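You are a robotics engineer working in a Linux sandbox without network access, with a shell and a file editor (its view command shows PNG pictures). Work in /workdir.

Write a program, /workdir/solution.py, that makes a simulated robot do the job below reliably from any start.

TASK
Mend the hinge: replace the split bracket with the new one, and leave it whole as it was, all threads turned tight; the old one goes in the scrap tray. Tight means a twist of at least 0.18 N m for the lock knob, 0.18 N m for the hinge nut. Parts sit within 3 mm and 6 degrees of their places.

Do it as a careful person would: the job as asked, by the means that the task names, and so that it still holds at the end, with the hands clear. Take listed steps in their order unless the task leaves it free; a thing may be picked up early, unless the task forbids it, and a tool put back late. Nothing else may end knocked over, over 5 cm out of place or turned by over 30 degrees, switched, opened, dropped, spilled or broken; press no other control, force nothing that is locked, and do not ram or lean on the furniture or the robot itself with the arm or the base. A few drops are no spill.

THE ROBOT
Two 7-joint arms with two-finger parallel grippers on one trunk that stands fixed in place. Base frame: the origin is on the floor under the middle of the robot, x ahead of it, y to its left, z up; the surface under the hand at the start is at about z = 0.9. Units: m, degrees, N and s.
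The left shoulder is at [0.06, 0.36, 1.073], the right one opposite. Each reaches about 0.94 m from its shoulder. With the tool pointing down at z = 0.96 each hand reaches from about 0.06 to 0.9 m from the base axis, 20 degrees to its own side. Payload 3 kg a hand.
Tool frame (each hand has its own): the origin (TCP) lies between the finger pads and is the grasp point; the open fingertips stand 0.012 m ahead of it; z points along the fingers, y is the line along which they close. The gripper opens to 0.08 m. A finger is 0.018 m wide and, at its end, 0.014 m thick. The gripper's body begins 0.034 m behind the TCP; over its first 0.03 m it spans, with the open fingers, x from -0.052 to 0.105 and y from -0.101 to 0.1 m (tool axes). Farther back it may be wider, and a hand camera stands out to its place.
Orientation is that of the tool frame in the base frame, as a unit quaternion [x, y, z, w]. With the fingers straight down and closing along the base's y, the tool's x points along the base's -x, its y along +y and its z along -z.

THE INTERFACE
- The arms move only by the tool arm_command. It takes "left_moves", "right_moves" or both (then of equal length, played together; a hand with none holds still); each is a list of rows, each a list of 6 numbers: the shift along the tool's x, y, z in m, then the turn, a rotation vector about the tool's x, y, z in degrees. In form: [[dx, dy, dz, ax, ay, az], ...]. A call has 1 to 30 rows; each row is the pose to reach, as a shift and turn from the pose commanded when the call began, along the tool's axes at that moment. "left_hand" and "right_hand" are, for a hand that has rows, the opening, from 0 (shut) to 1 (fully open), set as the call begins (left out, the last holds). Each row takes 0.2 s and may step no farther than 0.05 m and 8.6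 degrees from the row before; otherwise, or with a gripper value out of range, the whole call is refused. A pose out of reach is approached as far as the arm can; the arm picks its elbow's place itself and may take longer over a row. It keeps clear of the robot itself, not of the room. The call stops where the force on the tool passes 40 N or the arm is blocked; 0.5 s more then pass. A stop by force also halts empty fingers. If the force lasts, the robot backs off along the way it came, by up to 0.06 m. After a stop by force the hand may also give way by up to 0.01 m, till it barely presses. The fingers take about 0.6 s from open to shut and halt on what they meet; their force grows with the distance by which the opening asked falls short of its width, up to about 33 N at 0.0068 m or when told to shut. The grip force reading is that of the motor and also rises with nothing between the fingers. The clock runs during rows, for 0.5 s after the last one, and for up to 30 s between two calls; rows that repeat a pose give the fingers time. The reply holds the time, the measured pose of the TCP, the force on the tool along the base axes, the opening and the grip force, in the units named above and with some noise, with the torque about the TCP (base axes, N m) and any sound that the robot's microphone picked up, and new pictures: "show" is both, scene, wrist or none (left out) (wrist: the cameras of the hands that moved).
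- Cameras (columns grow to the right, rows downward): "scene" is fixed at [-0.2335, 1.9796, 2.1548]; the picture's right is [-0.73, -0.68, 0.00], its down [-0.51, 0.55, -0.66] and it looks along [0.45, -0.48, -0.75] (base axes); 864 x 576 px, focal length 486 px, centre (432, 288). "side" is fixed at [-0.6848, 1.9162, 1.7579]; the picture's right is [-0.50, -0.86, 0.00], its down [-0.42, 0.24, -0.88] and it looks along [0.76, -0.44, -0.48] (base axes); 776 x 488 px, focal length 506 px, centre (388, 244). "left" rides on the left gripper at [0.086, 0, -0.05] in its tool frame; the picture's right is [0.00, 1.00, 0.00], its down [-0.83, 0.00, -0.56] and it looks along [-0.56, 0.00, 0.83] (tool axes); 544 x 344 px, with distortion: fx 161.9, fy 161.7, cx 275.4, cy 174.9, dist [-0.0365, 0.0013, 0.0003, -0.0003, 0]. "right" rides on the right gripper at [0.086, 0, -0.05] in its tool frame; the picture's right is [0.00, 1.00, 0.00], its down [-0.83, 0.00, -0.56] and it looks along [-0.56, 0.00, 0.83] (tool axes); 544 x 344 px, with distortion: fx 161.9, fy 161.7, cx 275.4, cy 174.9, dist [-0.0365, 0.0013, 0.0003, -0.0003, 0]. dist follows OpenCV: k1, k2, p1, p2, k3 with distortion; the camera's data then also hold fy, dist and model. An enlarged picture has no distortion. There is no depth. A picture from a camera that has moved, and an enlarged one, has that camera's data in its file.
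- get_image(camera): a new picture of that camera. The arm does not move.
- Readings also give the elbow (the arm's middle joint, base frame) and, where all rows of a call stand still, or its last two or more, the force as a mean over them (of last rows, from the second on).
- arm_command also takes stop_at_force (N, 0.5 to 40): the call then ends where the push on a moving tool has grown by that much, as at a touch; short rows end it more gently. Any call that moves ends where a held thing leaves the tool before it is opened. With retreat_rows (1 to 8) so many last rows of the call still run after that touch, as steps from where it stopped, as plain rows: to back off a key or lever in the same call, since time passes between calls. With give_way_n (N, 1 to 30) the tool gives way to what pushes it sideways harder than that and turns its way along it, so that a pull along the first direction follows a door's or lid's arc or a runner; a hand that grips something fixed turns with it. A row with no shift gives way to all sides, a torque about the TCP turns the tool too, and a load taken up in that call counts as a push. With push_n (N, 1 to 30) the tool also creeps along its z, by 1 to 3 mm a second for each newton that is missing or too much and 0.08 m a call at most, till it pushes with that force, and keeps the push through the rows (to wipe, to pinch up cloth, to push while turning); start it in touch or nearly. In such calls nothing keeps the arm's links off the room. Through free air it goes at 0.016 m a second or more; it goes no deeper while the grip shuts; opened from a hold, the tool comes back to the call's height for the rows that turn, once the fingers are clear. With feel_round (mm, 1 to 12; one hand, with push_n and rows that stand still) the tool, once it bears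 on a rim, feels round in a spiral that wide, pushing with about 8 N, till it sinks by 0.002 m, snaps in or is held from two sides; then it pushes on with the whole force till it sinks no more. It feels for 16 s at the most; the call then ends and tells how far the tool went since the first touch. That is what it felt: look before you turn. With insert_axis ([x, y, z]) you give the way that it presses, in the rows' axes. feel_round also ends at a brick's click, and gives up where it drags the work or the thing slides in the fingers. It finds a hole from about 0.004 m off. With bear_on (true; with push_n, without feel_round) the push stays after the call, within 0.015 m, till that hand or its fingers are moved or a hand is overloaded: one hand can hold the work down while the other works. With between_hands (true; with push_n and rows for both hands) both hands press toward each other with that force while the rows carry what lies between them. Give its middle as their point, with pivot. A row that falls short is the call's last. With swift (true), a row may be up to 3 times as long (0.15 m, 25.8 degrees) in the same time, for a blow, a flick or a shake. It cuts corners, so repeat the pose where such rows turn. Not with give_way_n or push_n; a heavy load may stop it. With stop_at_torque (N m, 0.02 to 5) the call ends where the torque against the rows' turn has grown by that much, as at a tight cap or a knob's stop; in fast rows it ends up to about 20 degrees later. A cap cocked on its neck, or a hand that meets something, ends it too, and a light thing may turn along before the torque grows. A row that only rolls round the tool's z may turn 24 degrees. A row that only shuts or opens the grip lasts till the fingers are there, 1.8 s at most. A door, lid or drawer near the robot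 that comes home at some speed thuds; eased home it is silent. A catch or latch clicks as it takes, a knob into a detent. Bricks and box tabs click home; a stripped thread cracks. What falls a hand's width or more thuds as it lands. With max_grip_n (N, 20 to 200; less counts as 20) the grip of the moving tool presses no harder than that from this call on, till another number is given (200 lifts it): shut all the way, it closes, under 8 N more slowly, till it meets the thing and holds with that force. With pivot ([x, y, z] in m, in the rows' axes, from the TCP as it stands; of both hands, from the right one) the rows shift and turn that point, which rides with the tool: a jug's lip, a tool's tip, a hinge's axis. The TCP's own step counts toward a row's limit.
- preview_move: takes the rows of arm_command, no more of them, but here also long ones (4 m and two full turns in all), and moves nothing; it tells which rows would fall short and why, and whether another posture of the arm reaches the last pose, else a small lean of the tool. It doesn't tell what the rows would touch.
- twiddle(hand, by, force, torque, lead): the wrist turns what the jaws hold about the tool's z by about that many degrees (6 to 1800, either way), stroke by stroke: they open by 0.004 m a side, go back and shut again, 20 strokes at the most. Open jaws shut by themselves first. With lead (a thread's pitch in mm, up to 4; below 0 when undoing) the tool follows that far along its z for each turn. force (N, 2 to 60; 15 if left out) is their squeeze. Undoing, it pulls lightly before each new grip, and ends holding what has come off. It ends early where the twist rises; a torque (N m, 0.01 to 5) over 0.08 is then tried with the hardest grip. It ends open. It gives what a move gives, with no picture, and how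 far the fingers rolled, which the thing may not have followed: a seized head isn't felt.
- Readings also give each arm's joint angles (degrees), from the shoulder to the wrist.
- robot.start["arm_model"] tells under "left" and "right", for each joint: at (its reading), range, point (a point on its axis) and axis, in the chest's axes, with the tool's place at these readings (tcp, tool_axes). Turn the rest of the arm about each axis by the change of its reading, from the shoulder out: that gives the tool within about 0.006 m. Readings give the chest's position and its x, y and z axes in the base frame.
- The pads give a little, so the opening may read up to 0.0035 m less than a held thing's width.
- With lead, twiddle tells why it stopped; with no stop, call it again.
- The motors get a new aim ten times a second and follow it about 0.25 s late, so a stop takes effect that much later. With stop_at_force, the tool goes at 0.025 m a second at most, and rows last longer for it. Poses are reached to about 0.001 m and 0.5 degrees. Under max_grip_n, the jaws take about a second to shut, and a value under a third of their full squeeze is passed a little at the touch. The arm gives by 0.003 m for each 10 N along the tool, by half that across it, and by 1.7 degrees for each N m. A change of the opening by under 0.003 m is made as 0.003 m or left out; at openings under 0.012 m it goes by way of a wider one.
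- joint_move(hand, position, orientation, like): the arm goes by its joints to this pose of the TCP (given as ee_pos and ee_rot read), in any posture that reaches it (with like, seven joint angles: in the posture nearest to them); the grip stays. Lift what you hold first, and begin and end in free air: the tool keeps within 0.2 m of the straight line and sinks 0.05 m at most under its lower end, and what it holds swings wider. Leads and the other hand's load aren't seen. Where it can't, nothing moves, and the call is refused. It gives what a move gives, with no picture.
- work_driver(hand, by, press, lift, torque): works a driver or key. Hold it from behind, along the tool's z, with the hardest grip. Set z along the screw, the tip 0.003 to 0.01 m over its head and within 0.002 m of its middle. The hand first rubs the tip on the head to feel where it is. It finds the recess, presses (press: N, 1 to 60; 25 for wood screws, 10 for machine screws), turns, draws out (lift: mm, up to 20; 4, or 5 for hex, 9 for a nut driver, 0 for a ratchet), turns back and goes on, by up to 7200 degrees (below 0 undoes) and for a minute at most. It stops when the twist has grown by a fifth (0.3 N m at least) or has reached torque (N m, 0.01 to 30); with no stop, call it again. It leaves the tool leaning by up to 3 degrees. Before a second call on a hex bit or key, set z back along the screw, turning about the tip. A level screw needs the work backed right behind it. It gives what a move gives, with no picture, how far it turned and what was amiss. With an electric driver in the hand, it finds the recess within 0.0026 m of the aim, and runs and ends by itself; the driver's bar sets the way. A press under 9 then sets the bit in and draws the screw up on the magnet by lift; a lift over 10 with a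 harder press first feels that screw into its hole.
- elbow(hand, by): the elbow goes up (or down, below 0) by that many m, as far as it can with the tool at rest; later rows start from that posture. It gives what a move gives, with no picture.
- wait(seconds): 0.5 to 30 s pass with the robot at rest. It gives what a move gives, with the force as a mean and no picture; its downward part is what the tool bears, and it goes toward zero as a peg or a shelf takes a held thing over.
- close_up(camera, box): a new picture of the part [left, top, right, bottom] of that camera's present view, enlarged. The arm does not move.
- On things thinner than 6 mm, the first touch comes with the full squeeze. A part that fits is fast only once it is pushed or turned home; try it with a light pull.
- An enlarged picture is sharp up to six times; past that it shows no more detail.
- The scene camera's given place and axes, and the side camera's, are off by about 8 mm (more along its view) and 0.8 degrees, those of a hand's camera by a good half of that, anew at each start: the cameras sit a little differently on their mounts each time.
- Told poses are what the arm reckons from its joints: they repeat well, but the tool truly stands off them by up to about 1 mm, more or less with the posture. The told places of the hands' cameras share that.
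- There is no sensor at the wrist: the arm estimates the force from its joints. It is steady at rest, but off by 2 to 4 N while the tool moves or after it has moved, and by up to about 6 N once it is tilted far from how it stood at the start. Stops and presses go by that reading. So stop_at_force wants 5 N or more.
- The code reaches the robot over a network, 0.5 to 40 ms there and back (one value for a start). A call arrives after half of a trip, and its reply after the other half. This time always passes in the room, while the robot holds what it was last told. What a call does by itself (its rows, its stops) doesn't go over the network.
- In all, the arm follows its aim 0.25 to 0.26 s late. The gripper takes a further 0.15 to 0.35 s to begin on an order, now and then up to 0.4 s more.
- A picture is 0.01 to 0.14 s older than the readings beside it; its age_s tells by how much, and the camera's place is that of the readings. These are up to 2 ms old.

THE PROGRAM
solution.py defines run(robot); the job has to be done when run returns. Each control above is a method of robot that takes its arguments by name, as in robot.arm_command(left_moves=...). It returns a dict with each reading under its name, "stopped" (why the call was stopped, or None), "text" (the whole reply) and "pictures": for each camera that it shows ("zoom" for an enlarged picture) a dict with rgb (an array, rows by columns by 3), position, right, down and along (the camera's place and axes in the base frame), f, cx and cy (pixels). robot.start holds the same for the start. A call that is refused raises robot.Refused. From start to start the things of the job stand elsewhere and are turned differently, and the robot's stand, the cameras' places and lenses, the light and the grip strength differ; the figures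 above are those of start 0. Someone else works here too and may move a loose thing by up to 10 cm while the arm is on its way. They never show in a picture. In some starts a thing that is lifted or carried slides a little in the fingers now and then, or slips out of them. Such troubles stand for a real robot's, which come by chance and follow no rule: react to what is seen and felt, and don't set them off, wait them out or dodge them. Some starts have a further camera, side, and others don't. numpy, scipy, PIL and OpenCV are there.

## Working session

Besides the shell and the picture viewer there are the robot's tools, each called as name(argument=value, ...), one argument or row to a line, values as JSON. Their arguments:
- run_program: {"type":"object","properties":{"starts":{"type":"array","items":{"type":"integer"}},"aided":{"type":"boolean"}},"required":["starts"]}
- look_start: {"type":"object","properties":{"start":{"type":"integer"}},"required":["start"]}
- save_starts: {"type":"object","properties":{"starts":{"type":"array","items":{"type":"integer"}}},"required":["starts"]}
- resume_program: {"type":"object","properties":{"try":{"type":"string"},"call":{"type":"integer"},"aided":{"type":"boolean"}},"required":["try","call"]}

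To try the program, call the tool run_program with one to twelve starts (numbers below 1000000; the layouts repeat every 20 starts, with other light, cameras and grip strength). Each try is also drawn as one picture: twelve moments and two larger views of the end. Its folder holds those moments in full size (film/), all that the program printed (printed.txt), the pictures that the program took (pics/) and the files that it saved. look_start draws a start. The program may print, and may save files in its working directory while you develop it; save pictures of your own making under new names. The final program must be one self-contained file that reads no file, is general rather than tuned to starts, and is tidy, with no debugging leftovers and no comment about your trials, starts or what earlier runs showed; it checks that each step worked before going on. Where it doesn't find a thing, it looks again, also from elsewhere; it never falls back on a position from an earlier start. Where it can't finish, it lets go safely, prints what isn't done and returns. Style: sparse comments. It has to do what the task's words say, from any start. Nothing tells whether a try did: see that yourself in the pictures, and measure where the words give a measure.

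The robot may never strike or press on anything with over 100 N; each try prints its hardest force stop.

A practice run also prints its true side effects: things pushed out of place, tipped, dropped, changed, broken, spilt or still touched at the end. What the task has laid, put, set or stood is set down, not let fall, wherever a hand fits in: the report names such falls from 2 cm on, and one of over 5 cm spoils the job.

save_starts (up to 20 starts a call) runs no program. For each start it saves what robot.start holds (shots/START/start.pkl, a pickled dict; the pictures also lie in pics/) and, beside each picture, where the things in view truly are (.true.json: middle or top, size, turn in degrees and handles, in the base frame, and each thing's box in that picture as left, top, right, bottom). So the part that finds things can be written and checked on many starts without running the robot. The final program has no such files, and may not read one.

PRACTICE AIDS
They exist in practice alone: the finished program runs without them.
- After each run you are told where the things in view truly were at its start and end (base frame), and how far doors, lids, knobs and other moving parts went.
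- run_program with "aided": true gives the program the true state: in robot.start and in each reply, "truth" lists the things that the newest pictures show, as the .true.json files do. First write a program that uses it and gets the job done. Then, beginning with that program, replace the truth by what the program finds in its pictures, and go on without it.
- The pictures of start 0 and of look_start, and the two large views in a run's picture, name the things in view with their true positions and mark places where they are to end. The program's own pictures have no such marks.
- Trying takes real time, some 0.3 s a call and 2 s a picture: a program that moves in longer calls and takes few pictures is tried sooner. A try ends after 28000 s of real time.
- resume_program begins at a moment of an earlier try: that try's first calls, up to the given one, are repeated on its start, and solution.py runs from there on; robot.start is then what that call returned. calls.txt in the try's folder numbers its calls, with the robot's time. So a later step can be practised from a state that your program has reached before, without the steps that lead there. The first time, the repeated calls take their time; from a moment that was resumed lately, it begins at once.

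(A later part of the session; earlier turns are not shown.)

```bash
cd /workdir && cat src/c_job.py
```

```text
# The job

NUDGES = [at(), at(), at(0.0015), at(-0.0015), at(y=0.0015), at(y=-0.0015), at(yaw=0.8), at(yaw=-0.8)]
SHIFTS = sorted(((np.hypot(x, y) / 0.05 + extra, at(x, y), yaw)
                 for x in np.arange(-0.4, 0.41, 0.02) for y in np.arange(-0.26, 0.1, 0.02)
                 for yaw, extra in ((0, 0), (90, 1), (270, 1), (180, 1.5))), key=lambda item: item[0])
TOO_HARD = 8


class Job:
    def __init__(self, robot):
        self.arms = Arm(robot, 'right', -1), Arm(robot, 'left', 1)
        self.nuts = [Part('inner hinge nut', NUT, at(STUDS[1], 0, NUT_SEAT), at(0.225, 0.125, yaw=-90)),
                     Part('outer hinge nut', NUT, at(STUDS[2], 0, NUT_SEAT), at(0.225, 0.085, yaw=-90))]
        self.knob = Part('lock knob', KNOB, at(z=NUT_SEAT), at(0.29, 0.105, yaw=-90))
        self.cheek = Part('hinge cheek', CHEEK, at(z=0.07), at(0, 0.147))
        self.handle = Part('handle arm', HANDLE, at(z=0.053), at(-0.06, 0.148))
        self.spacer = Part('spacer block', SPACER, at(0.087, 0, 0.048), at(0.172, 0.115, yaw=-90))
        self.ring = Part('friction ring', RING, at(z=0.048), at(-0.085, 0.085, yaw=-90))
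        self.old = Part('split bracket', SPLIT_BRACKET, at(z=0.02), at(0, -0.09))
        self.new = Part('new bracket', BRACKET, at(z=0.02), at(0.25, 0.11))
        self.tray = Part('scrap tray', TRAY)
        self.stack = [self.ring, self.spacer, self.handle, self.cheek, self.knob, *self.nuts]
        self.parts = [self.old, self.new, *self.stack]
        self.blocked, self.barred = [], []
        self.steps = [('find the hinge', self.find_hinge, ()),
                      *[(f'find the {part.name}', self.find, (part,)) for part in (self.new, self.tray)],
                      *[(f'take off the {part.name}', self.move, (part, self.spots, self.lay_aside))
                        for part in (*self.nuts[::-1], self.knob, self.cheek, self.spacer, self.handle, self.ring)],
                      ('scrap the split bracket', self.scrap, (self.old,)),
                      *[(f'fit the {part.name}', self.move, (part, self.seats, self.fit))
                        for part in (self.new, *self.stack)]]

    def run(self):
        try:
            while self.steps:
                _, step, arguments = self.steps[0]
                self.persist(step, *arguments)
                self.steps.pop(0)
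        except Unfinished as reason:
            print(f'Stopped: {reason}. Not done: ' + ', '.join(name for name, *_ in self.steps) + '.')
        else:
            print('The hinge is mended and the split bracket lies in the scrap tray.')
        self.clear_hands()

    def persist(self, step, *arguments):
        trouble = None
        for _ in range(9):
            try:
                self.free_hand()
                return step(*arguments)
            except Mishap as mishap:
                trouble = mishap
        raise Unfinished(trouble)

    def free_hand(self):
        arm = self.arm
        if arm.load:
            self.lay_aside(arm.load)
        elif arm.aim[2] < TRAVEL - 0.002 and arm.width < 0.02:
            arm.grip(0.05)

    def clear_hands(self):
        for arm in sorted(self.arms, key=lambda arm: arm is not self.arm):
            try:
                self.persist(arm.rest)
            except Unfinished as reason:
                print(f"The {arm.name} hand isn't clear: {reason}.")

    def use(self, arm):
        for other in self.arms:
            if other is not arm:
                other.rest()
        self.arm = arm
        return arm

    def use_for(self, pose):
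        return self.use(max(self.arms, key=lambda arm: min(arm.spare_reach(pose), 0.06) + 0.01 * (arm is self.arm)))

    # Finding things

    def views(self, centre):
        """The pictures from ever farther round the centre."""
        places = [at(x, y) for x in (0.4, 0.55, 0.7) for y in np.arange(-0.6, 0.61, 0.2)]
        for place in [centre] + sorted((p for p in places if apart(p, centre) > 0.08), key=lambda p: apart(p, centre)):
            pose = at(*place[:2], BENCH + 0.24)
            arm = self.use_for(pose)
            arm.travel(pose + at(yaw=bearing(arm.shoulder, pose)))
            yield arm.see()

    def find_hinge(self):
        for view in chain([arm.first_view for arm in self.arms], self.views(at(0.55))):
            nuts = [pose for score, pose in sweep(view, NUT, BENCH + NUT_SEAT, 0.4) if score > 0.6]
            for near, far in permutations(nuts, 2):
                if abs(apart(near, far) - STUDS[1]) > 0.006:
                    continue
                hinge = at(*(2 * near - far)[:2], BENCH, bearing(near, far))
                score, knob = search([view], KNOB, [then(hinge, self.knob.seat)], 0.01, 36, 0.001)[0]
                if score > 0.5 and all(self.calibrate(arm, hinge) for arm in self.arms):
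                    for part in (self.old, *self.stack):
                        part.pose = then(self.arm.hinge, part.seat)
                    self.knob.pose[3] = knob[3]
                    return
        raise Unfinished("the hinge wasn't found")

    def calibrate(self, arm, hinge):
        """Sees the two nuts from all round, which tells how the camera sits and where this arm finds the hinge."""
        self.use(arm)
        arm.mount = np.zeros(6)
        nuts = [then(hinge, nut.seat) for nut in self.nuts]
        centre = level(np.mean(nuts, 0)) + at(z=NUT.height)
        across = wrap(2 * hinge[3] + 180) / 2
        views, tops = [], []
        for turn, back, height, pitch in ((0, 0.04, 0.14, 0), (0, 0, 0.18, 0), (0, 0.12, 0.12, -20), (0, 0.12, 0.095, 0),
                                          (90, 0.05, 0.13, 0), (180, 0.12, 0.095, 0), (180, 0.05, 0.13, 0),
                                          (180, 0, 0.16, 0)):
            camera = then(at(*centre[:3], across - turn * arm.side), at(-back, 0, height, 0, pitch))
            arm.travel(then(camera, at(*DOWN @ -CAMERA_PLACE)))
            view = arm.see(np.vstack([NUT.corners(nut, 0.025) for nut in nuts]))
            fits = [fit_flat(view, NUT, nut, 0.02) for nut in nuts]
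            if min(score for score, _ in fits) > MATCH + 0.1:
                views.append(view)
                tops.append([pose[:3] + [0, 0, NUT.height] for _, pose in fits])
        if len(views) < 6:
            return False
        arm.mount, arm.hinge, misfit = solve_mount(views, np.array(tops))
        arm.first_view.remount(arm.mount)
        return misfit < 0.002

    def find(self, part):
        pose = next((pose for pose in (self.examine(part, *guess) for guess in self.guesses(part)) if pose is not None),
                    None)
        if pose is None:
            raise Unfinished(f"the {part.name} wasn't found")
        if part.shape.repeat == 180 and part.pose is not None and abs(wrap(pose[3] - part.pose[3])) > 90:
            pose = then(pose, at(yaw=180))
        part.pose, part.lost = pose, False

    def guesses(self, part):
        """Where to look, how far round and turned: where the part last was, or in the first pictures, then afresh."""
        bench, pool, tried = self.arm.hinge[2], [], []
        if part.pose is None:
            views = chain([arm.first_view for arm in self.arms], self.views(self.arm.hinge))
        else:
            yield level(part.pose, max(part.pose[2], bench)), 0.035, 24
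            views = self.views(then(part.pose, part.shape.middle))
        for view in views:
            pool += sweep(view, part.shape, bench, 0.4 if part.pose is None else 0.25)
            if view is self.arms[0].first_view:
                continue
            fresh = (pose for score, pose in sorted(pool, key=lambda item: -item[0])
                     if score > MATCH and self.vacant(part, pose) and all(apart(pose, p) > 0.015 for p in tried))
            for pose in islice(fresh, 2):
                tried.append(pose)
                yield pose, 0.015, 6

    def examine(self, part, guess, reach, turn):
        """The part's pose near the guess, from two sides and at any height down to the bench; None if it's not there."""
        shape = part.shape
        middle = then(guess, shape.middle)
        above = level(middle, TRAVEL + shape.length / 4)
        arm = self.use_for(above)
        bench = arm.hinge[2]
        heights = np.arange(bench, middle[2] + 0.022, 0.004)
        points = np.vstack([shape.corners(level(guess, z), reach) for z in heights[[0, -1]]])
        views = []
        for side in (-45, 45):
            arm.travel(at(*above[:3], arm.easy_yaw(above) + side))
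            views.append(arm.see(points))
        leans = (0, -8, 8, -16, 16) if shape.length > 0.08 and part is not self.tray else (0,)
        poses = [then(level(middle, z), at(pitch=lean), -shape.middle) for z in heights for lean in leans]
        for score, pose in fit_free(views, shape, poses, reach, turn if shape.length > 0.08 else 36, 0.001, roll=5):
            if abs(pose[2] - bench) < 0.003 and np.abs(pose[4:]).max() < 3:
                pose = level(pose, bench)
            if score > MATCH + 0.15 and self.vacant(part, pose) and max(view.tinted(shape, pose) for view in views) > 0.4:
                return pose
        return None

    def vacant(self, part, pose):
        """Whether no other part is known to show its top there."""
        box = part_box(part.shape, pose, max)
        others = [other for other in self.parts if other is not part and other.pose is not None]
        return not any(apart(other.pose, pose) < 0.012 and abs(other.pose[2] + other.shape.height - box[2]) < 0.004
                       for other in others)

    # Planning

    def obstacles(self, part):
        return (boxes_at(self.arm.hinge, STAND) + boxes_at(level(self.tray.pose), TRAY_WALLS)
                + [part_box(other.shape, other.pose, max) for other in self.parts if other is not part])

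    def strain(self, arm, tool, opening, obstacles):
        """How awkward it is for the arm to have its hand there."""
        reach, wrist = arm.spare_reach(raised(tool, TRAVEL)), abs(wrap(tool[3] - arm.easy_yaw(tool)))
        if reach < -0.01 or wrist > 160:
            return np.inf
        hand = boxes_at(tool, hand_boxes(opening))
        gap = room(hand, obstacles)
        if min(box[2] for box in hand[4:]) < arm.hinge[2] + 0.002:
            return np.inf
        blocked = sum(apart(tool, pose) < 0.012 and np.abs(wrap(tool - pose)[3:]).max() < 10 for pose in self.blocked)
        return (30 * max(0.07 - reach, 0) + wrist / 400 + max(wrist - 135, 0) / 20 + abs(tool[4]) / 15
                + 600 * max(0.007 - gap, 0) + TOO_HARD * (gap < 0.001) + 4 * blocked)

    def best_goal(self, arm, part, hold, opening, goals, obstacles):
        best = np.inf, None
        for cost, goal in goals:
            if cost >= best[0]:
                break
            cost += self.strain(arm, then(goal, inverse(hold)), opening, obstacles)
            best = min(best, (cost, goal), key=lambda item: item[0])
        return best

    def choose_goal(self, part, goals):
        arm = self.arm
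        _, goal = self.best_goal(arm, part, arm.hold, part.opening, goals(arm, part), self.obstacles(part))
        if goal is None:
            raise Mishap(f'no place for the {part.name}')
        return goal

    def choose_grip(self, part, goals):
        """The arm, the tool's pose on the part and whether that grip suits the goal; None if no hand fits there."""
        shape, obstacles = part.shape, self.obstacles(part)
        step = np.gcd(shape.repeat, 180) if shape.repeat else 15
        tilts = TILTS if step < 180 and not self.on_stud(part) else (0,)
        best = np.inf, None
        for arm in self.arms:
            places = list(islice(goals(arm, part), 12))
            for tilt, (rank, (along, width)), turn in product(tilts, enumerate(shape.grips.items()), range(0, 360, step)):
                grip = at(along, 0, shape.rise, turn, tilt)
                tool = tool_on(part.pose, grip)
                if self.on_stud(part) and abs(wrap(tool[3] - arm.easy_yaw(tool) + STROKE / 2)) > step / 2 + 0.1:
                    continue
                here = self.strain(arm, tool, width + 0.012, obstacles)
                hole_hidden = along < -0.04 and turn == 0 and goals == self.seats
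                cost = here + 0.5 * rank + 0.6 * (arm is not self.arm) + 2.5 * hole_hidden
                if here < TOO_HARD and cost < best[0]:
                    hold = inverse(grip - at(yaw=turn * (step < 180)))
                    there = self.best_goal(arm, part, hold, width + 0.012, places, obstacles)[0] + TOO_HARD * bool(tilt)
                    best = min(best, (cost + min(there, TOO_HARD), (arm, grip, there < TOO_HARD)), key=lambda item: item[0])
        return best[1]

    def on_stud(self, part):
        seat = then(self.arm.hinge, part.seat)
        return part.shape.lead > 0 and apart(part.pose, seat) < 0.005 and abs(part.pose[2] - seat[2]) < 0.012

    def spots(self, arm, part):
        """Free places on the bench beside the stand, with their costs, nearest to the part's own spot first."""
        shape, obstacles = part.shape, self.obstacles(part) + self.barred
        front = np.sign(inverse(arm.hinge)[1])
        for cost, shift, turn in SHIFTS:
            if turn == 180 and shape.repeat == 360:
                continue
            spot = then(part.spot + shift, shape.middle, at(yaw=turn), -shape.middle)
            x, y, _ = shape.corners(spot).T
            if x.min() > -0.26 and x.max() < 0.44 and y.min() > -0.135 and y.max() < 0.175:
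                pose = then(arm.hinge, spot * [1, front, 1, front, 1, 1])
                outside_tray = np.abs(then(inverse(self.tray.pose), pose)[:2]) > [TRAY.length / 2, TRAY.width / 2]
                if outside_tray.any() and room([part_box(shape, pose, min)], obstacles) > 0.01:
                    yield cost, pose

    def tray_places(self, arm, part):
        return [(0, then(self.tray.pose, at(z=0.004, yaw=turn), -part.shape.middle)) for turn in (0, 180)]

    def seats(self, arm, part):
        turns = range(0, 360, 30) if part.shape.repeat < 180 else [0]
        return [(0, then(arm.hinge, part.seat, at(yaw=turn))) for turn in turns]

    # Handling

    def move(self, part, goals, deliver):
        for _ in range(4):
            if part.lost:
                self.find(part)
            choice = self.choose_grip(part, goals)
            if choice is None:
                self.rake(part)
                continue
            arm, grip, suits = choice
            self.use(arm)
            self.take(part, grip)
            if suits or goals == self.spots:
                return deliver(part)
            self.lay_aside(part)
        raise Mishap(f'no good grip on the {part.name}')

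    def rake(self, part):
        """Draws a part that no hand fits round away from the stand, with the shut fingertips on its top."""
        shape, obstacles, options = part.shape, self.obstacles(part), []
        for arm, along, turn, tilt in product(self.arms, shape.grips, (90, 270), TILTS):
            top = then(part.pose, at(along, 0, shape.height))
            tip = at(0.009 * -np.sign(tilt), 0, 0.012)
            tool = then(at(*top[:3], arm.hinge[3] + turn, tilt), tip)
            options.append((self.strain(arm, tool, 0, obstacles), arm, tool))
        cost, arm, tool = min(options, key=lambda item: item[0])
        if cost > 1.5 * TOO_HARD:
            raise Unfinished(f'the {part.name} lies out of reach')
        across = then(inverse(arm.hinge), tool)[1]
        way = then(arm.hinge, at(y=np.sign(across) * max(0.135 - abs(across), 0.015))) - arm.hinge
        self.use(arm).travel(raised(tool, TRAVEL))
        part.lost = True
        arm.go(tool + at(z=0.025), opening=0, step=0.02)
        arm.go(tool - at(z=0.01), stop_at_force=8)
        if arm.go(raised(arm.aim, arm.pose[2] - 0.002) + way, stop_at_force=25):
            part.pose = part.pose + way
        arm.go_to_height(TRAVEL)
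        arm.grip(0.05)

    def sight(self, part, reach, turn=4):
        """Sees the part where it is believed to be; None, and the part counts as lost, where it isn't there."""
        view = self.arm.see(part.shape.corners(part.pose, reach + 0.004))
        score, pose = fit_flat(view, part.shape, part.pose, reach, turn)
        part.lost = score < MATCH - 0.05 or apart(pose, part.pose) > reach
        return None if part.lost else pose

    def take(self, part, grip):
        arm, shape = self.arm, part.shape
        width, threaded = shape.grips[grip[0]], self.on_stud(part)
        part.opening = width + 0.012
        if shape.repeat < 180:
            turn = at(yaw=grip[3] - grip[3] % shape.repeat if shape.repeat else grip[3])
            part.pose, grip = then(part.pose, turn), grip - turn
        arm.travel(raised(tool_on(part.pose, grip), TRAVEL))
        for reach in (0.012, 0.005):
            pose = self.sight(part, reach, 12 if shape is KNOB else 4)
            if pose is None:
                raise Mishap(f"the {part.name} isn't where it was")
            part.pose = pose
            tool = tool_on(pose, grip)
            if reach > 0.01:
                over = max(part_box(shape, pose, max)[2] + 0.025, arm.hinge[2] + 0.045)
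                arm.go_exactly(raised(tool, over), opening=part.opening, step=0.02)
        self.note_seat(part)
        arm.go(raised(tool, arm.aim[2]))
        for _ in range(2):
            if arm.go(tool, stop_at_force=8) or arm.pose[2] < tool[2] + 0.002:
                break
        else:
            self.blocked.append(tool)
            part.lost = True
            raise Mishap(f'the fingers met something at the {part.name}')
        if threaded:
            self.unscrew(part)
        else:
            arm.grip(0)
        if abs(arm.width - width) > 0.004:
            arm.grip(part.opening)
            part.lost = True
            raise Mishap(f'the fingers missed the {part.name}')
        arm.load, arm.hold = part, inverse(grip) if threaded else then(inverse(tool), pose)
        self.lift(part)
        if not arm.check_hold():
            raise Mishap(f'the {part.name} hangs askew')

    def note_seat(self, part):
        """Refines where this arm finds the hinge, from a part that sits on its studs."""
        arm = self.arm
        miss = part.pose - then(arm.hinge, part.seat)
        if np.linalg.norm(miss[:3]) < 0.003 and part is not self.handle:
            middle = at(part.seat[0]) + part.shape.middle
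            turn = wrap(miss[3]) if part.shape.length > 0.1 else 0
            shift = (then(part.pose, part.shape.middle) - then(arm.hinge, middle)) * [1, 1, 0, 0, 0, 0]
            arm.hinge = then(then(arm.hinge, middle) + 0.35 * (shift + at(yaw=turn)), -middle)

    def unscrew(self, part):
        arm, climb = self.arm, part.shape.lead * STROKE / 360
        position = arm.aim[:3].copy()
        risen = part.pose[2] - then(arm.hinge, part.seat)[2]
        for _ in range(16):
            position[2] += climb * (risen < THREAD + 0.001)
            risen += climb
            arm.stroke(position, STROKE, 0)
            if arm.width < 0.02 or risen > THREAD - 0.001 and arm.pulls_free():
                return
            arm.stroke(position, -STROKE, part.opening)
        part.lost = True
        raise Mishap(f"the {part.name} doesn't come off")

    def clear_height(self, part):
        return max(box[2] for box in self.obstacles(part)) + 0.008

    def lift(self, part):
        """Draws the load straight up: off the studs, or a little off the bench."""
        arm = self.arm
        pose = arm.load_pose()
        low = part.shape.corners(pose)[:, 2].min()
        rise = self.clear_height(part) - low if low > arm.hinge[2] + 0.015 else 0.035
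        top = arm.aim[2] + max(rise, 0.002)
        for force in (15, 15, 20, 25):
            if arm.go_to_height(top, settle=1, stop_at_force=force):
                return
            arm.go(np.r_[arm.pose[:2], arm.pose[2] - 0.001, arm.aim[3:]])
        self.let_go(part)
        part.lost = True
        raise Mishap(f'the {part.name} is stuck')

    def bring(self, part, goal, height):
        """Carries the load level over everything, to this height over the goal."""
        arm, clear = self.arm, self.clear_height(part)
        here = then(arm.aim, arm.hold)
        if apart(here, goal) > 0.01 or abs(arm.tool_for(goal)[3] - arm.aim[3]) > 5:
            if here[2] < clear - 0.001:
                arm.go(arm.tool_for(level(here, clear)))
            arm.go(arm.tool_for(level(goal, clear)))
        arm.go(arm.tool_for(level(goal, height)), settle=2)

    def line_up(self, part, goal, height):
        self.bring(part, goal, height)
        if not self.arm.check_hold():
            raise Mishap(f'the {part.name} hangs askew')
        self.arm.go_exactly(self.arm.tool_for(level(goal, height)))

    def press(self, goal, force):
        """Lowers the load till it bears, going along where it is led aside; gives its height over the goal."""
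        arm = self.arm
        tool = arm.tool_for(goal)
        for _ in range(5):
            before = arm.pose[2]
            arm.go(tool - at(z=0.004), stop_at_force=force)
            if arm.pose[2] < tool[2] + 0.0015 or arm.pose[2] > before - 0.0005:
                break
            tool[:2] = arm.pose[:2]
            arm.go(np.r_[tool[:2], arm.aim[2:]])
        gap = arm.pose[2] - tool[2]
        if arm.aim[2] < arm.pose[2] - 0.0006:
            arm.go_to_height(arm.pose[2])
        return gap

    def let_go(self, part):
        arm = self.arm
        part.pose, arm.load = arm.load_pose(), None
        arm.grip(part.opening)
        self.back_off(part)

    def back_off(self, part):
        self.arm.go_to_height(max(part_box(part.shape, part.pose, max)[2] + 0.03, self.arm.aim[2] + 0.02), settle=2)

    def lay_aside(self, part):
        arm = self.arm
        for _ in range(5):
            spot = self.choose_goal(part, self.spots)
            here, there = (then(inverse(arm.hinge), pose) for pose in (arm.load_pose(), spot))
            if abs(here[1]) < 0.03 and part.shape.lead:
                self.bring(part, then(arm.hinge, at(here[0], there[1], 0, here[3])), self.clear_height(part))
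            self.bring(part, spot, spot[2] + 0.035)
            seen = arm.check_hold()
            arm.go(arm.tool_for(spot + at(z=0.035)))
            if -0.003 < self.press(spot, 7) < (0.006 if seen else 0.03):
                self.let_go(part)
                return self.confirm(part, spot)
            self.barred.append(part_box(part.shape, spot, max))
        raise Mishap(f'no room for the {part.name}')

    def confirm(self, part, goal, reach=0.008, turn=4):
        """Finds out where a part that was let go at the goal has come to rest."""
        part.pose = goal
        pose = self.sight(part, reach, turn)
        if pose is None:
            self.persist(self.find, part)
        else:
            part.pose = pose

    def scrap(self, part):
        self.find(self.tray)
        self.move(part, self.tray_places, self.lay_in_tray)
        self.find(self.tray)
        corners = placed(inverse(self.tray.pose), part.shape.corners(part.pose))
        if (np.abs(corners) > [TRAY.length / 2, TRAY.width / 2, 0.04]).any():
            raise Mishap(f"the {part.name} isn't in the tray")

    def lay_in_tray(self, part):
        goal = self.choose_goal(part, self.tray_places)
        self.line_up(part, goal, goal[2] + 0.035)
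        if self.press(goal, 7) > 0.006:
            raise Mishap(f"the {part.name} doesn't reach the tray's floor")
        self.let_go(part)
        self.confirm(part, goal)

    def fit(self, part):
        arm, shape = self.arm, part.shape
        seat = self.choose_goal(part, self.seats)
        if shape.lead:
            self.tighten(part, self.start_thread(part, seat))
        else:
            for nudge in NUDGES:
                self.line_up(part, then(seat, nudge), arm.hinge[2] + STUD_TOP + 0.005)
                if self.press(then(seat, nudge), shape.push) < 0.007:
                    break
                self.lift(part)
            else:
                raise Mishap(f"the {part.name} doesn't go onto its studs")
            self.let_go(part)
        self.confirm(part, seat, 0.0025, 36 if shape.lead else 4)
        miss = then(inverse(then(self.arm.hinge, part.seat)), part.pose)
        if np.linalg.norm(miss[:3]) > 0.003 or np.abs(miss[3 + (shape.repeat < 180):]).max() > 3:
            raise Mishap(f"the {part.name} isn't seated")
        self.note_seat(part)

    def start_thread(self, part, seat):
        """Turns the fastener onto its stud till it holds against a pull; gives where it went on."""
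        arm, lead = self.arm, part.shape.lead
        for nudge in NUDGES[:6]:
            goal = at(*then(seat, nudge)[:2], seat[2] + THREAD, arm.easy_yaw(seat) + STROKE / 2 + arm.hold[3])
            self.line_up(part, goal, arm.hinge[2] + STUD_TOP + 0.005)
            gap = self.press(goal, part.shape.push)
            if gap < 0.003:
                start = level(then(arm.aim, arm.hold), goal[2] + gap - 0.001)
                turns = np.linspace(0, STROKE, 33)[1:]
                arm.follow([arm.tool_for(start - at(z=lead * turn / 360, yaw=turn)) for turn in turns])
                if not arm.pulls_free():
                    part.pose, arm.load = level(start, goal[2]), None
                    return start
            self.lift(part)
        raise Mishap(f"the {part.name} doesn't take the thread")

    def tighten(self, part, start):
        arm, shape = self.arm, part.shape
        home = at(*start[:2], arm.hinge[2] + part.seat[2] + shape.rise)[:3]
        left = THREAD - shape.lead * STROKE / 360
        part.lost = True
        for _ in range(18):
            back = 36 * round((arm.easy_yaw(home) + STROKE / 2 - arm.aim[3]) / 36)
            arm.stroke(home + [0, 0, max(left, 0)], back, part.opening)
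            yaw, end = arm.aim[3], max(left - shape.lead * STROKE / 360, 0)
            free = arm.stroke(home + [0, 0, end], -STROKE, 0, stop_at_torque=0.3)
            left -= shape.lead * (yaw - arm.aim[3]) / 360
            if arm.width < 0.02:
                break
            if left < (-0.0005 if free else 0.0025) and arm.twist(part.opening) > TIGHT + 0.03:
                return self.back_off(part)
        arm.grip(part.opening)
        raise Mishap(f"the {part.name} doesn't come tight")


def run(robot):
    Job(robot).run()
```

```bash
cd /workdir && cat dev.py exp_drop.py ds.py ed.py lg.py dr.py fails.py; ls; ls runs | tail -30
```

```text
# ---- development logging ----
import pickle, time, traceback
np.set_printoptions(precision=4, suppress=True, linewidth=220)
_L, _D = open('log.txt', 'w'), open('data.pkl', 'wb')
S = dict(n=0, t=0, truth=[], step='', ev=[], out=[])
def log(*a): print(*a, file=_L, flush=True)
def P(p): return 'None' if p is None else '[%.4f %.4f %.4f | %.1f %.1f %.1f]' % tuple(p)
def true_of(name, pose):
    n = {'new bracket': 'bracket'}.get(name, name.replace('inner ', '').replace('outer ', ''))
    c = [t for t in S['truth'] if t['name'] == n and 'centre' in t]
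    if not c or pose is None: return ''
    t = min(c, key=lambda t: np.linalg.norm(np.array(t['centre'][:2]) - pose[:2]))
    return ' TRUE %s yaw %s tilt %s' % (t['centre'], t['yaw'], t.get('tilt'))
class Spy:
    def __init__(s, r): s.r, s.start, s.Refused = r, r.start, r.Refused
    def arm_command(s, **kw):
        n = 'left' if 'left_moves' in kw else 'right'
        S['n'] += 1
        o = s.r.arm_command(**kw); S['t'] = o['time_s']
        rows = kw.pop(n + '_moves')
        p = posed(o[n + '_ee_pos'], Rotation.from_quat(o[n + '_ee_rot']).as_matrix() @ DOWN)
        snd = [l for l in o['text'].split('\n') if 'sound' in l.lower() or 'heard' in l.lower()]
        log('  #%d %.0fs %s %dr' % (S['n'], S['t'], n[0], len(rows)), np.round(np.array(rows[-1]) * [1e3, 1e3, 1e3, 1, 1, 1], 1).tolist(),
            {k.replace('stop_at_', '').replace(n + '_', ''): round(v, 2) for k, v in kw.items()} or '', '->', P(p), 'w%.1f' % (1000 * o[n + '_grip_width']),
            'F', np.round(o[n + '_force'], 0).tolist(), 'M%.2f' % o[n + '_moment'][2], (o['stopped'] or '')[:60], *snd)
        return o
    def pic(s, o):
        S['n'] += 1; S['truth'] = o.get('truth', []); S['o'] = o
        if S.setdefault('keys', 0) < 1: S['keys'] = 1; log('keys', list(o))
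        return o
    def get_image(s, **kw): return s.pic(s.r.get_image(**kw))
    def close_up(s, **kw): return s.pic(s.r.close_up(**kw))
def hook(cls, name, after, before=None):
    f = getattr(cls, name)
    def g(self, *a, **k):
        if before: before(self, *a, **k)
        o = f(self, *a, **k)
        if after: after(self, o, *a, **k)
        return o
    setattr(cls, name, g)
def _see(arm, v, *a):
    d = dict(v.picture); d['rgb'] = cv2.imencode('.png', d['rgb'])[1]
    pickle.dump(dict(tag='%d' % S['n'], n=S['n'], arm=arm.name, pic=d, truth=S['truth'], tool=v.tool, mount=arm.mount, hinge=arm.hinge,
                     hold=arm.hold, load=arm.load and arm.load.name, step=S['step']), _D); _D.flush()
    log('  #%d picture' % S['n'])
hook(Arm, 'see', _see)
_ff, _fr = fit_flat, fit_free
def fit_flat(*a, **k):
    o = _ff(*a, **k); S['score'] = o[0]; S['fit'] = o[1]; return o
def fit_free(*a, **k):
    o = _fr(*a, **k); S['score'] = o[0][0]; S['fit'] = o[0][1]; return o
def mid(part, p): return None if p is None else then(p, part.shape.middle + at(z=part.shape.height / 2))
hook(Job, 'sight', lambda j, o, part, *a: log('SIGHT', part.name, '%.2f' % S['score'], 'LOST' * (o is None), P(S['fit']), 'was', P(part.pose), 'mid', mid(part, S['fit'])[:3], true_of(part.name, S['fit'])))
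hook(Job, 'examine', lambda j, o, part, g, *a: log('EXAMINE', part.name, '%.2f%s' % (S['score'], '-' * (o is None)), P(S['fit']), 'guess', P(g), 'mid', mid(part, S['fit'])[:3], true_of(part.name, S['fit'])))
hook(Arm, 'check_hold', lambda a, o: log('HOLD', a.load.name, o, '%.2f' % S['score'], P(a.hold), 'was', P(S['hold']), 'mid', mid(a.load, a.load_pose())[:3], true_of(a.load.name, a.load_pose())), lambda a: S.update(hold=a.hold))
hook(Job, 'calibrate', lambda j, o, a, h: log('CAL', a.name, o, a.mount, P(a.hinge)))
hook(Job, 'press', lambda j, o, g, f: log('PRESS gap %.4f' % o, 'load', P(j.arm.load_pose()), 'goal', P(g)))
hook(Arm, 'twist', lambda a, o, *x: log('TWIST %.2f' % o))
hook(Arm, 'pulls_free', lambda a, o: log('FREE', o))
hook(Job, 'note_seat', lambda j, o, p: log('HINGE', j.arm.name, P(j.arm.hinge)))
hook(Job, 'take', None, lambda j, p, g: log('TAKE', p.name, j.arm.name, g[[0, 3, 4]].tolist(), P(p.pose)))
hook(Job, 'rake', None, lambda j, p: (log('RAKE', p.name, P(p.pose)), S['ev'].append('#%d rake' % S['n'])))
def _step(j, step, *a):
    S['step'] = j.steps[0][0] if j.steps else 'end'; log('STEP', S['step'], '/', step.__name__, 'cpu %.0f' % time.process_time())
hook(Job, 'persist', None, _step)
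def _mishap(e, *a):
    Exception.__init__(e, *a); log('MISHAP', a[0]); S['ev'].append('#%d %s' % (S['n'], str(a[0]).replace('the ', '')[:44]))
    if len(S['ev']) > 16: raise Unfinished('too many mishaps (dev)')
Mishap.__init__ = _mishap
def run(robot):
    try:
        Job(Spy(robot)).run()
    except Exception:
        log(traceback.format_exc()); print(traceback.format_exc()[-300:])
    print('t %.0f' % S['t'], '; '.join(S['ev'])[:420])


# ---- practice only: let parts fall on purpose, to exercise the recovery ----
class Dropper(Spy):
    def __init__(s, r):
        Spy.__init__(s, r); s.J = None; s.done = set(); s.left = None
        s.rng = np.random.default_rng(int(1e4 * abs(sum(r.start['left_ee_pos']) + sum(r.start['right_ee_pos']))) + SEED)
    def arm_command(s, **kw):
        n = 'left' if 'left_moves' in kw else 'right'
        arm = s.J and s.J.arm
        if not arm or not arm.load or S['step'] in s.done or not any(w in S['step'] for w in WHEN): return Spy.arm_command(s, **kw)
        if s.left is None: s.left = s.rng.uniform(0.02, 0.11)
        rows = np.array(kw[n + '_moves']); run = np.cumsum(np.linalg.norm(np.diff(np.vstack([np.zeros(6), rows]), axis=0)[:, :3], axis=1))
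        if run[-1] < s.left:
            s.left -= run[-1]; return Spy.arm_command(s, **kw)
        i = int(np.searchsorted(run, s.left)); prev = rows[i - 1] if i else np.zeros(6); r0 = run[i - 1] if i else 0
        last = prev + (rows[i] - prev) * (s.left - r0) / (run[i] - r0)
        Spy.arm_command(s, **{n + '_moves': [*rows[:i].tolist(), last.tolist()]})
        Spy.arm_command(s, **{n + '_moves': [[0] * 6], n + '_hand': 0.9})
        o = Spy.arm_command(s, **{n + '_moves': [[0, 0, -0.001, 0, 0, 0]] * 6}); o = dict(o, stopped='the held thing left the tool')
        s.done.add(S['step']); s.left = None; arm.read(o)
        s.get_image(camera='scene'); t1 = S['truth']; s.get_image(camera=n); S['truth'] = S['truth'] + t1
        p = arm.load_pose(); q = then(inverse(arm.hinge), p)
        nm = {'new bracket': 'bracket'}.get(arm.load.name, arm.load.name.replace('inner ', '').replace('outer ', ''))
        c = [t for t in S['truth'] if t['name'] == nm]
        if nm == 'hinge nut':
            other = [x for x in s.J.nuts if x is not arm.load][0]; c = [t for t in c if apart(np.array(t['centre']), other.pose) > 0.006]
        log('DROP', arm.load.name, 'at', np.round(q[:3] * 1000), '->', *([np.round(placed(inverse(arm.hinge), np.array(c[0]['centre'])) * 1000), 'yaw', c[0]['yaw'], 'tilt', c[0]['tilt']] if c else ['unseen']))
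        return o
_guesses = Job.guesses
Job.guesses = lambda j, part: islice(_guesses(j, part), 30 if part.pose is None else GUESSES)
def run(robot):
    spy = Dropper(robot); J = spy.J = Job(spy); out = []
    while J.steps and not J.steps[0][0].startswith(STOP):
        name, step, a = J.steps[0]; S['ev'] = []
        try:
            J.persist(step, *a); res = 'ok%d' % len(S['ev'])
        except Unfinished as e:
            res = 'FAIL'; log('FAIL', e)
            if a and a[0].lost: a[0].pose = level(a[0].pose, 0.89)
            if J.arm.load: J.arm.load = None; J.arm.grip(0.06)
        except Exception:
            res = 'CRASH'; log(traceback.format_exc())
        log('RESULT', name, res, S['ev']); J.steps.pop(0)
        if res != 'ok0': out.append(name.split()[-1][:4] + ':' + res)
    J.clear_hands(); print('t %.0f' % S['t'], *out)
import pickle,cv2,numpy as np,glob
def load(d):
    out=[]
    with open(d+'/data.pkl','rb') as f:
        while True:
            try: e=pickle.load(f)
            except EOFError: break
            out.append(e)
    return out
def pic(e):
    p=dict(e['pic']); p['rgb']=cv2.imdecode(p['rgb'],1); return p
def sheet(out,es,cols=4,w=400,gamma=1):
    from mont import mont
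    ims=[]
    for e in es:
        im=pic(e)['rgb'][...,::-1].copy() if isinstance(e,dict) else e
        if gamma!=1: im=(255*(im/255.)**gamma).astype('u1')
        if isinstance(e,dict): cv2.putText(im,e['tag']+' '+e['arm'][0],(4,20),0,0.7,(0,255,0),2)
        ims.append(im)
    mont(out,ims,cols,w)
A,B,C='src/a_vision.py','src/b_arm.py','src/c_job.py'
def sub(f,a,b):
    s=open(f).read(); assert s.count(a)==1,(f,a[:60],s.count(a)); open(f,'w').write(s.replace(a,b))
def between(f,a,b,new):
    s=open(f).read(); i=s.index(a); j=s.index(b,i); open(f,'w').write(s[:i]+new+s[j:])
import sys,re
d,a,b=sys.argv[1],int(sys.argv[2]),int(sys.argv[3]); n=0; w=int(sys.argv[4]) if len(sys.argv)>4 else 200
for l in open(f'runs/{d}/log.txt'):
    m=re.match(r'  #(\d+)',l)
    if m: n=int(m[1])
    if a<=n<=b and 'picture' not in l and not l.startswith('HINGE'):
        l=l.strip()
        l=re.sub(r'stopped in row (\d+) \(\w+ hand\): the ',r'!\1 ',l); l=re.sub(r'(?<![\d.])-?0\.0(?![\d])','0',l); l=re.sub(r'\.0(?=[,\] ])','',l)
        l=re.sub(r'(?<![\d.])0\.(\d\d\d)(\d)',r'\1.\2',l); l=re.sub(r'(?<![\d.])1\.(\d\d\d)(\d)',r'1\1.\2',l)
        l=re.sub(r'#(\d+) \d+s',r'#\1',l); l=l.replace(', ',' ').replace("'",'').replace('  ',' ').replace('force on the tool','F').replace('changed by as much as','asked')
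        print(l[:w])
import sys,re,glob
rows={}
for f in sorted(glob.glob(f'runs/{sys.argv[1]}_*/log.txt')):
    st=f.split('start')[1].split('/')[0]; d=None
    for l in open(f):
        if l.startswith('DROP'): d=re.sub(r'[\[\].]','',' '.join(l.split('at',1)[1].split())).replace('yaw','y').replace('tilt','T').replace('  ',' '); nm=l.split(' at')[0].split()[-1]
        if l.startswith('RESULT') and d: rows.setdefault(nm,[]).append('%s:%s %s'%(st,d,re.search(r'ok\d+|FAIL|CRASH',l)[0])); d=None
for k,v in rows.items(): print(k,'|'.join(v))
import ds,re,glob,pickle
from main import *
NAMES={'new bracket':'bracket'}
SH={'hinge nut':NUT,'lock knob':KNOB,'hinge cheek':CHEEK,'spacer block':SPACER,'handle arm':HANDLE,'friction ring':RING,'split bracket':SPLIT_BRACKET,'bracket':BRACKET}
def cases(run):
    out=[]
    for d in sorted(glob.glob(f'runs/{run}_start*')):
        es=ds.load(d); n=0; cur=None
        for l in open(d+'/log.txt'):
            m=re.match(r'  #(\d+)',l)
            if m: n=int(m[1])
            if cur and (l.startswith('TAKE') or l.startswith('RAKE') or l.startswith('RESULT')):
                cur['es']=[e for e in es if cur['n']<e['n']<=n]; cur=None
            if l.startswith('DROP') and 'unseen' not in l:
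                v=[float(x) for x in re.findall(r'-?\d+\.?\d*',l.split(' at ')[1])]
                name=l[5:].split(' at ')[0].replace('inner ','').replace('outer ',''); name=NAMES.get(name,name)
                H=[e for e in es if e['n']>n][0]['hinge']
                cur=dict(run=d[5:].replace('_start','/'),name=name,n=n,hinge=H,at=placed(H,np.array(v[:3])/1000),true=placed(H,np.array(v[3:6])/1000),yaw=v[6],tilt=v[7]); out.append(cur)
    return out
if __name__=='__main__':
    C=[c for c in cases('010') if c['true'][2]>.8]; pickle.dump(C,open('cases.pkl','wb')); ims=[]
    for c in C:
        if 30<c['tilt']<170 or (c['tilt']>170 and SH[c['name']].lead) or (c['true'][2]-.9>.016 and c['true'][2]<.94 and c['name'] in('hinge nut','friction ring')):
            best=[]
            for e in c['es']:
                v=View(ds.pic(e),e['tool'],e['mount']); p=v.project(c['true']); sc=v.picture['f']/np.linalg.norm(v.eye-c['true'])
                if v.shows(p): best.append((sc,p,v))
            for sc,p,v in best[:1]+best[-1:]:
                h=sc*(SH[c['name']].length/2+.015); k=100/h
                im=cv2.warpAffine(v.picture['rgb'],np.array([[k,0,100-k*p[0]],[0,k,100-k*p[1]]]),(200,200))[...,::-1].copy()
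                im=(255*(im/255)**.75).astype('u1'); cv2.putText(im,'%s %s %d'%(c['run'][4:],c['name'].split()[1],c['tilt']),(2,14),0,.5,(0,255,0),1); ims.append(im)
    from mont import mont
    mont('v/a.png',ims,7,180); print(len(C),len(ims))
aided1.py
all.txt
bird0.py
body.py
cal.py
cal2.py
cases.pkl
dd.py
dev.py
devsol.py
dr.py
ds.py
ed.py
ev.py
ev2.py
ev3.py
exp_drop.py
fails.py
ih.pkl
ih.py
lg.py
lib0.py
main.py
mk.sh
mock.py
mont.py
mounts.pkl
mounts2.pkl
mounts_r.pkl
pics
runs
shots
solution.py
src
start0
t.py
t1.txt
t2.txt
tune.py
v
vis.py
w1.py
w2.py
006_start6
007_start0
007_start1
007_start12
007_start14
007_start15
007_start2
007_start3
007_start5
007_start7
007_start9
008_start9
009_start0
009_start1
009_start2
009_start3
009_start4
009_start5
009_start6
009_start7
009_start8
009_start9
010_start10
010_start11
010_start12
010_start13
010_start14
010_start15
010_start16
010_start17
```

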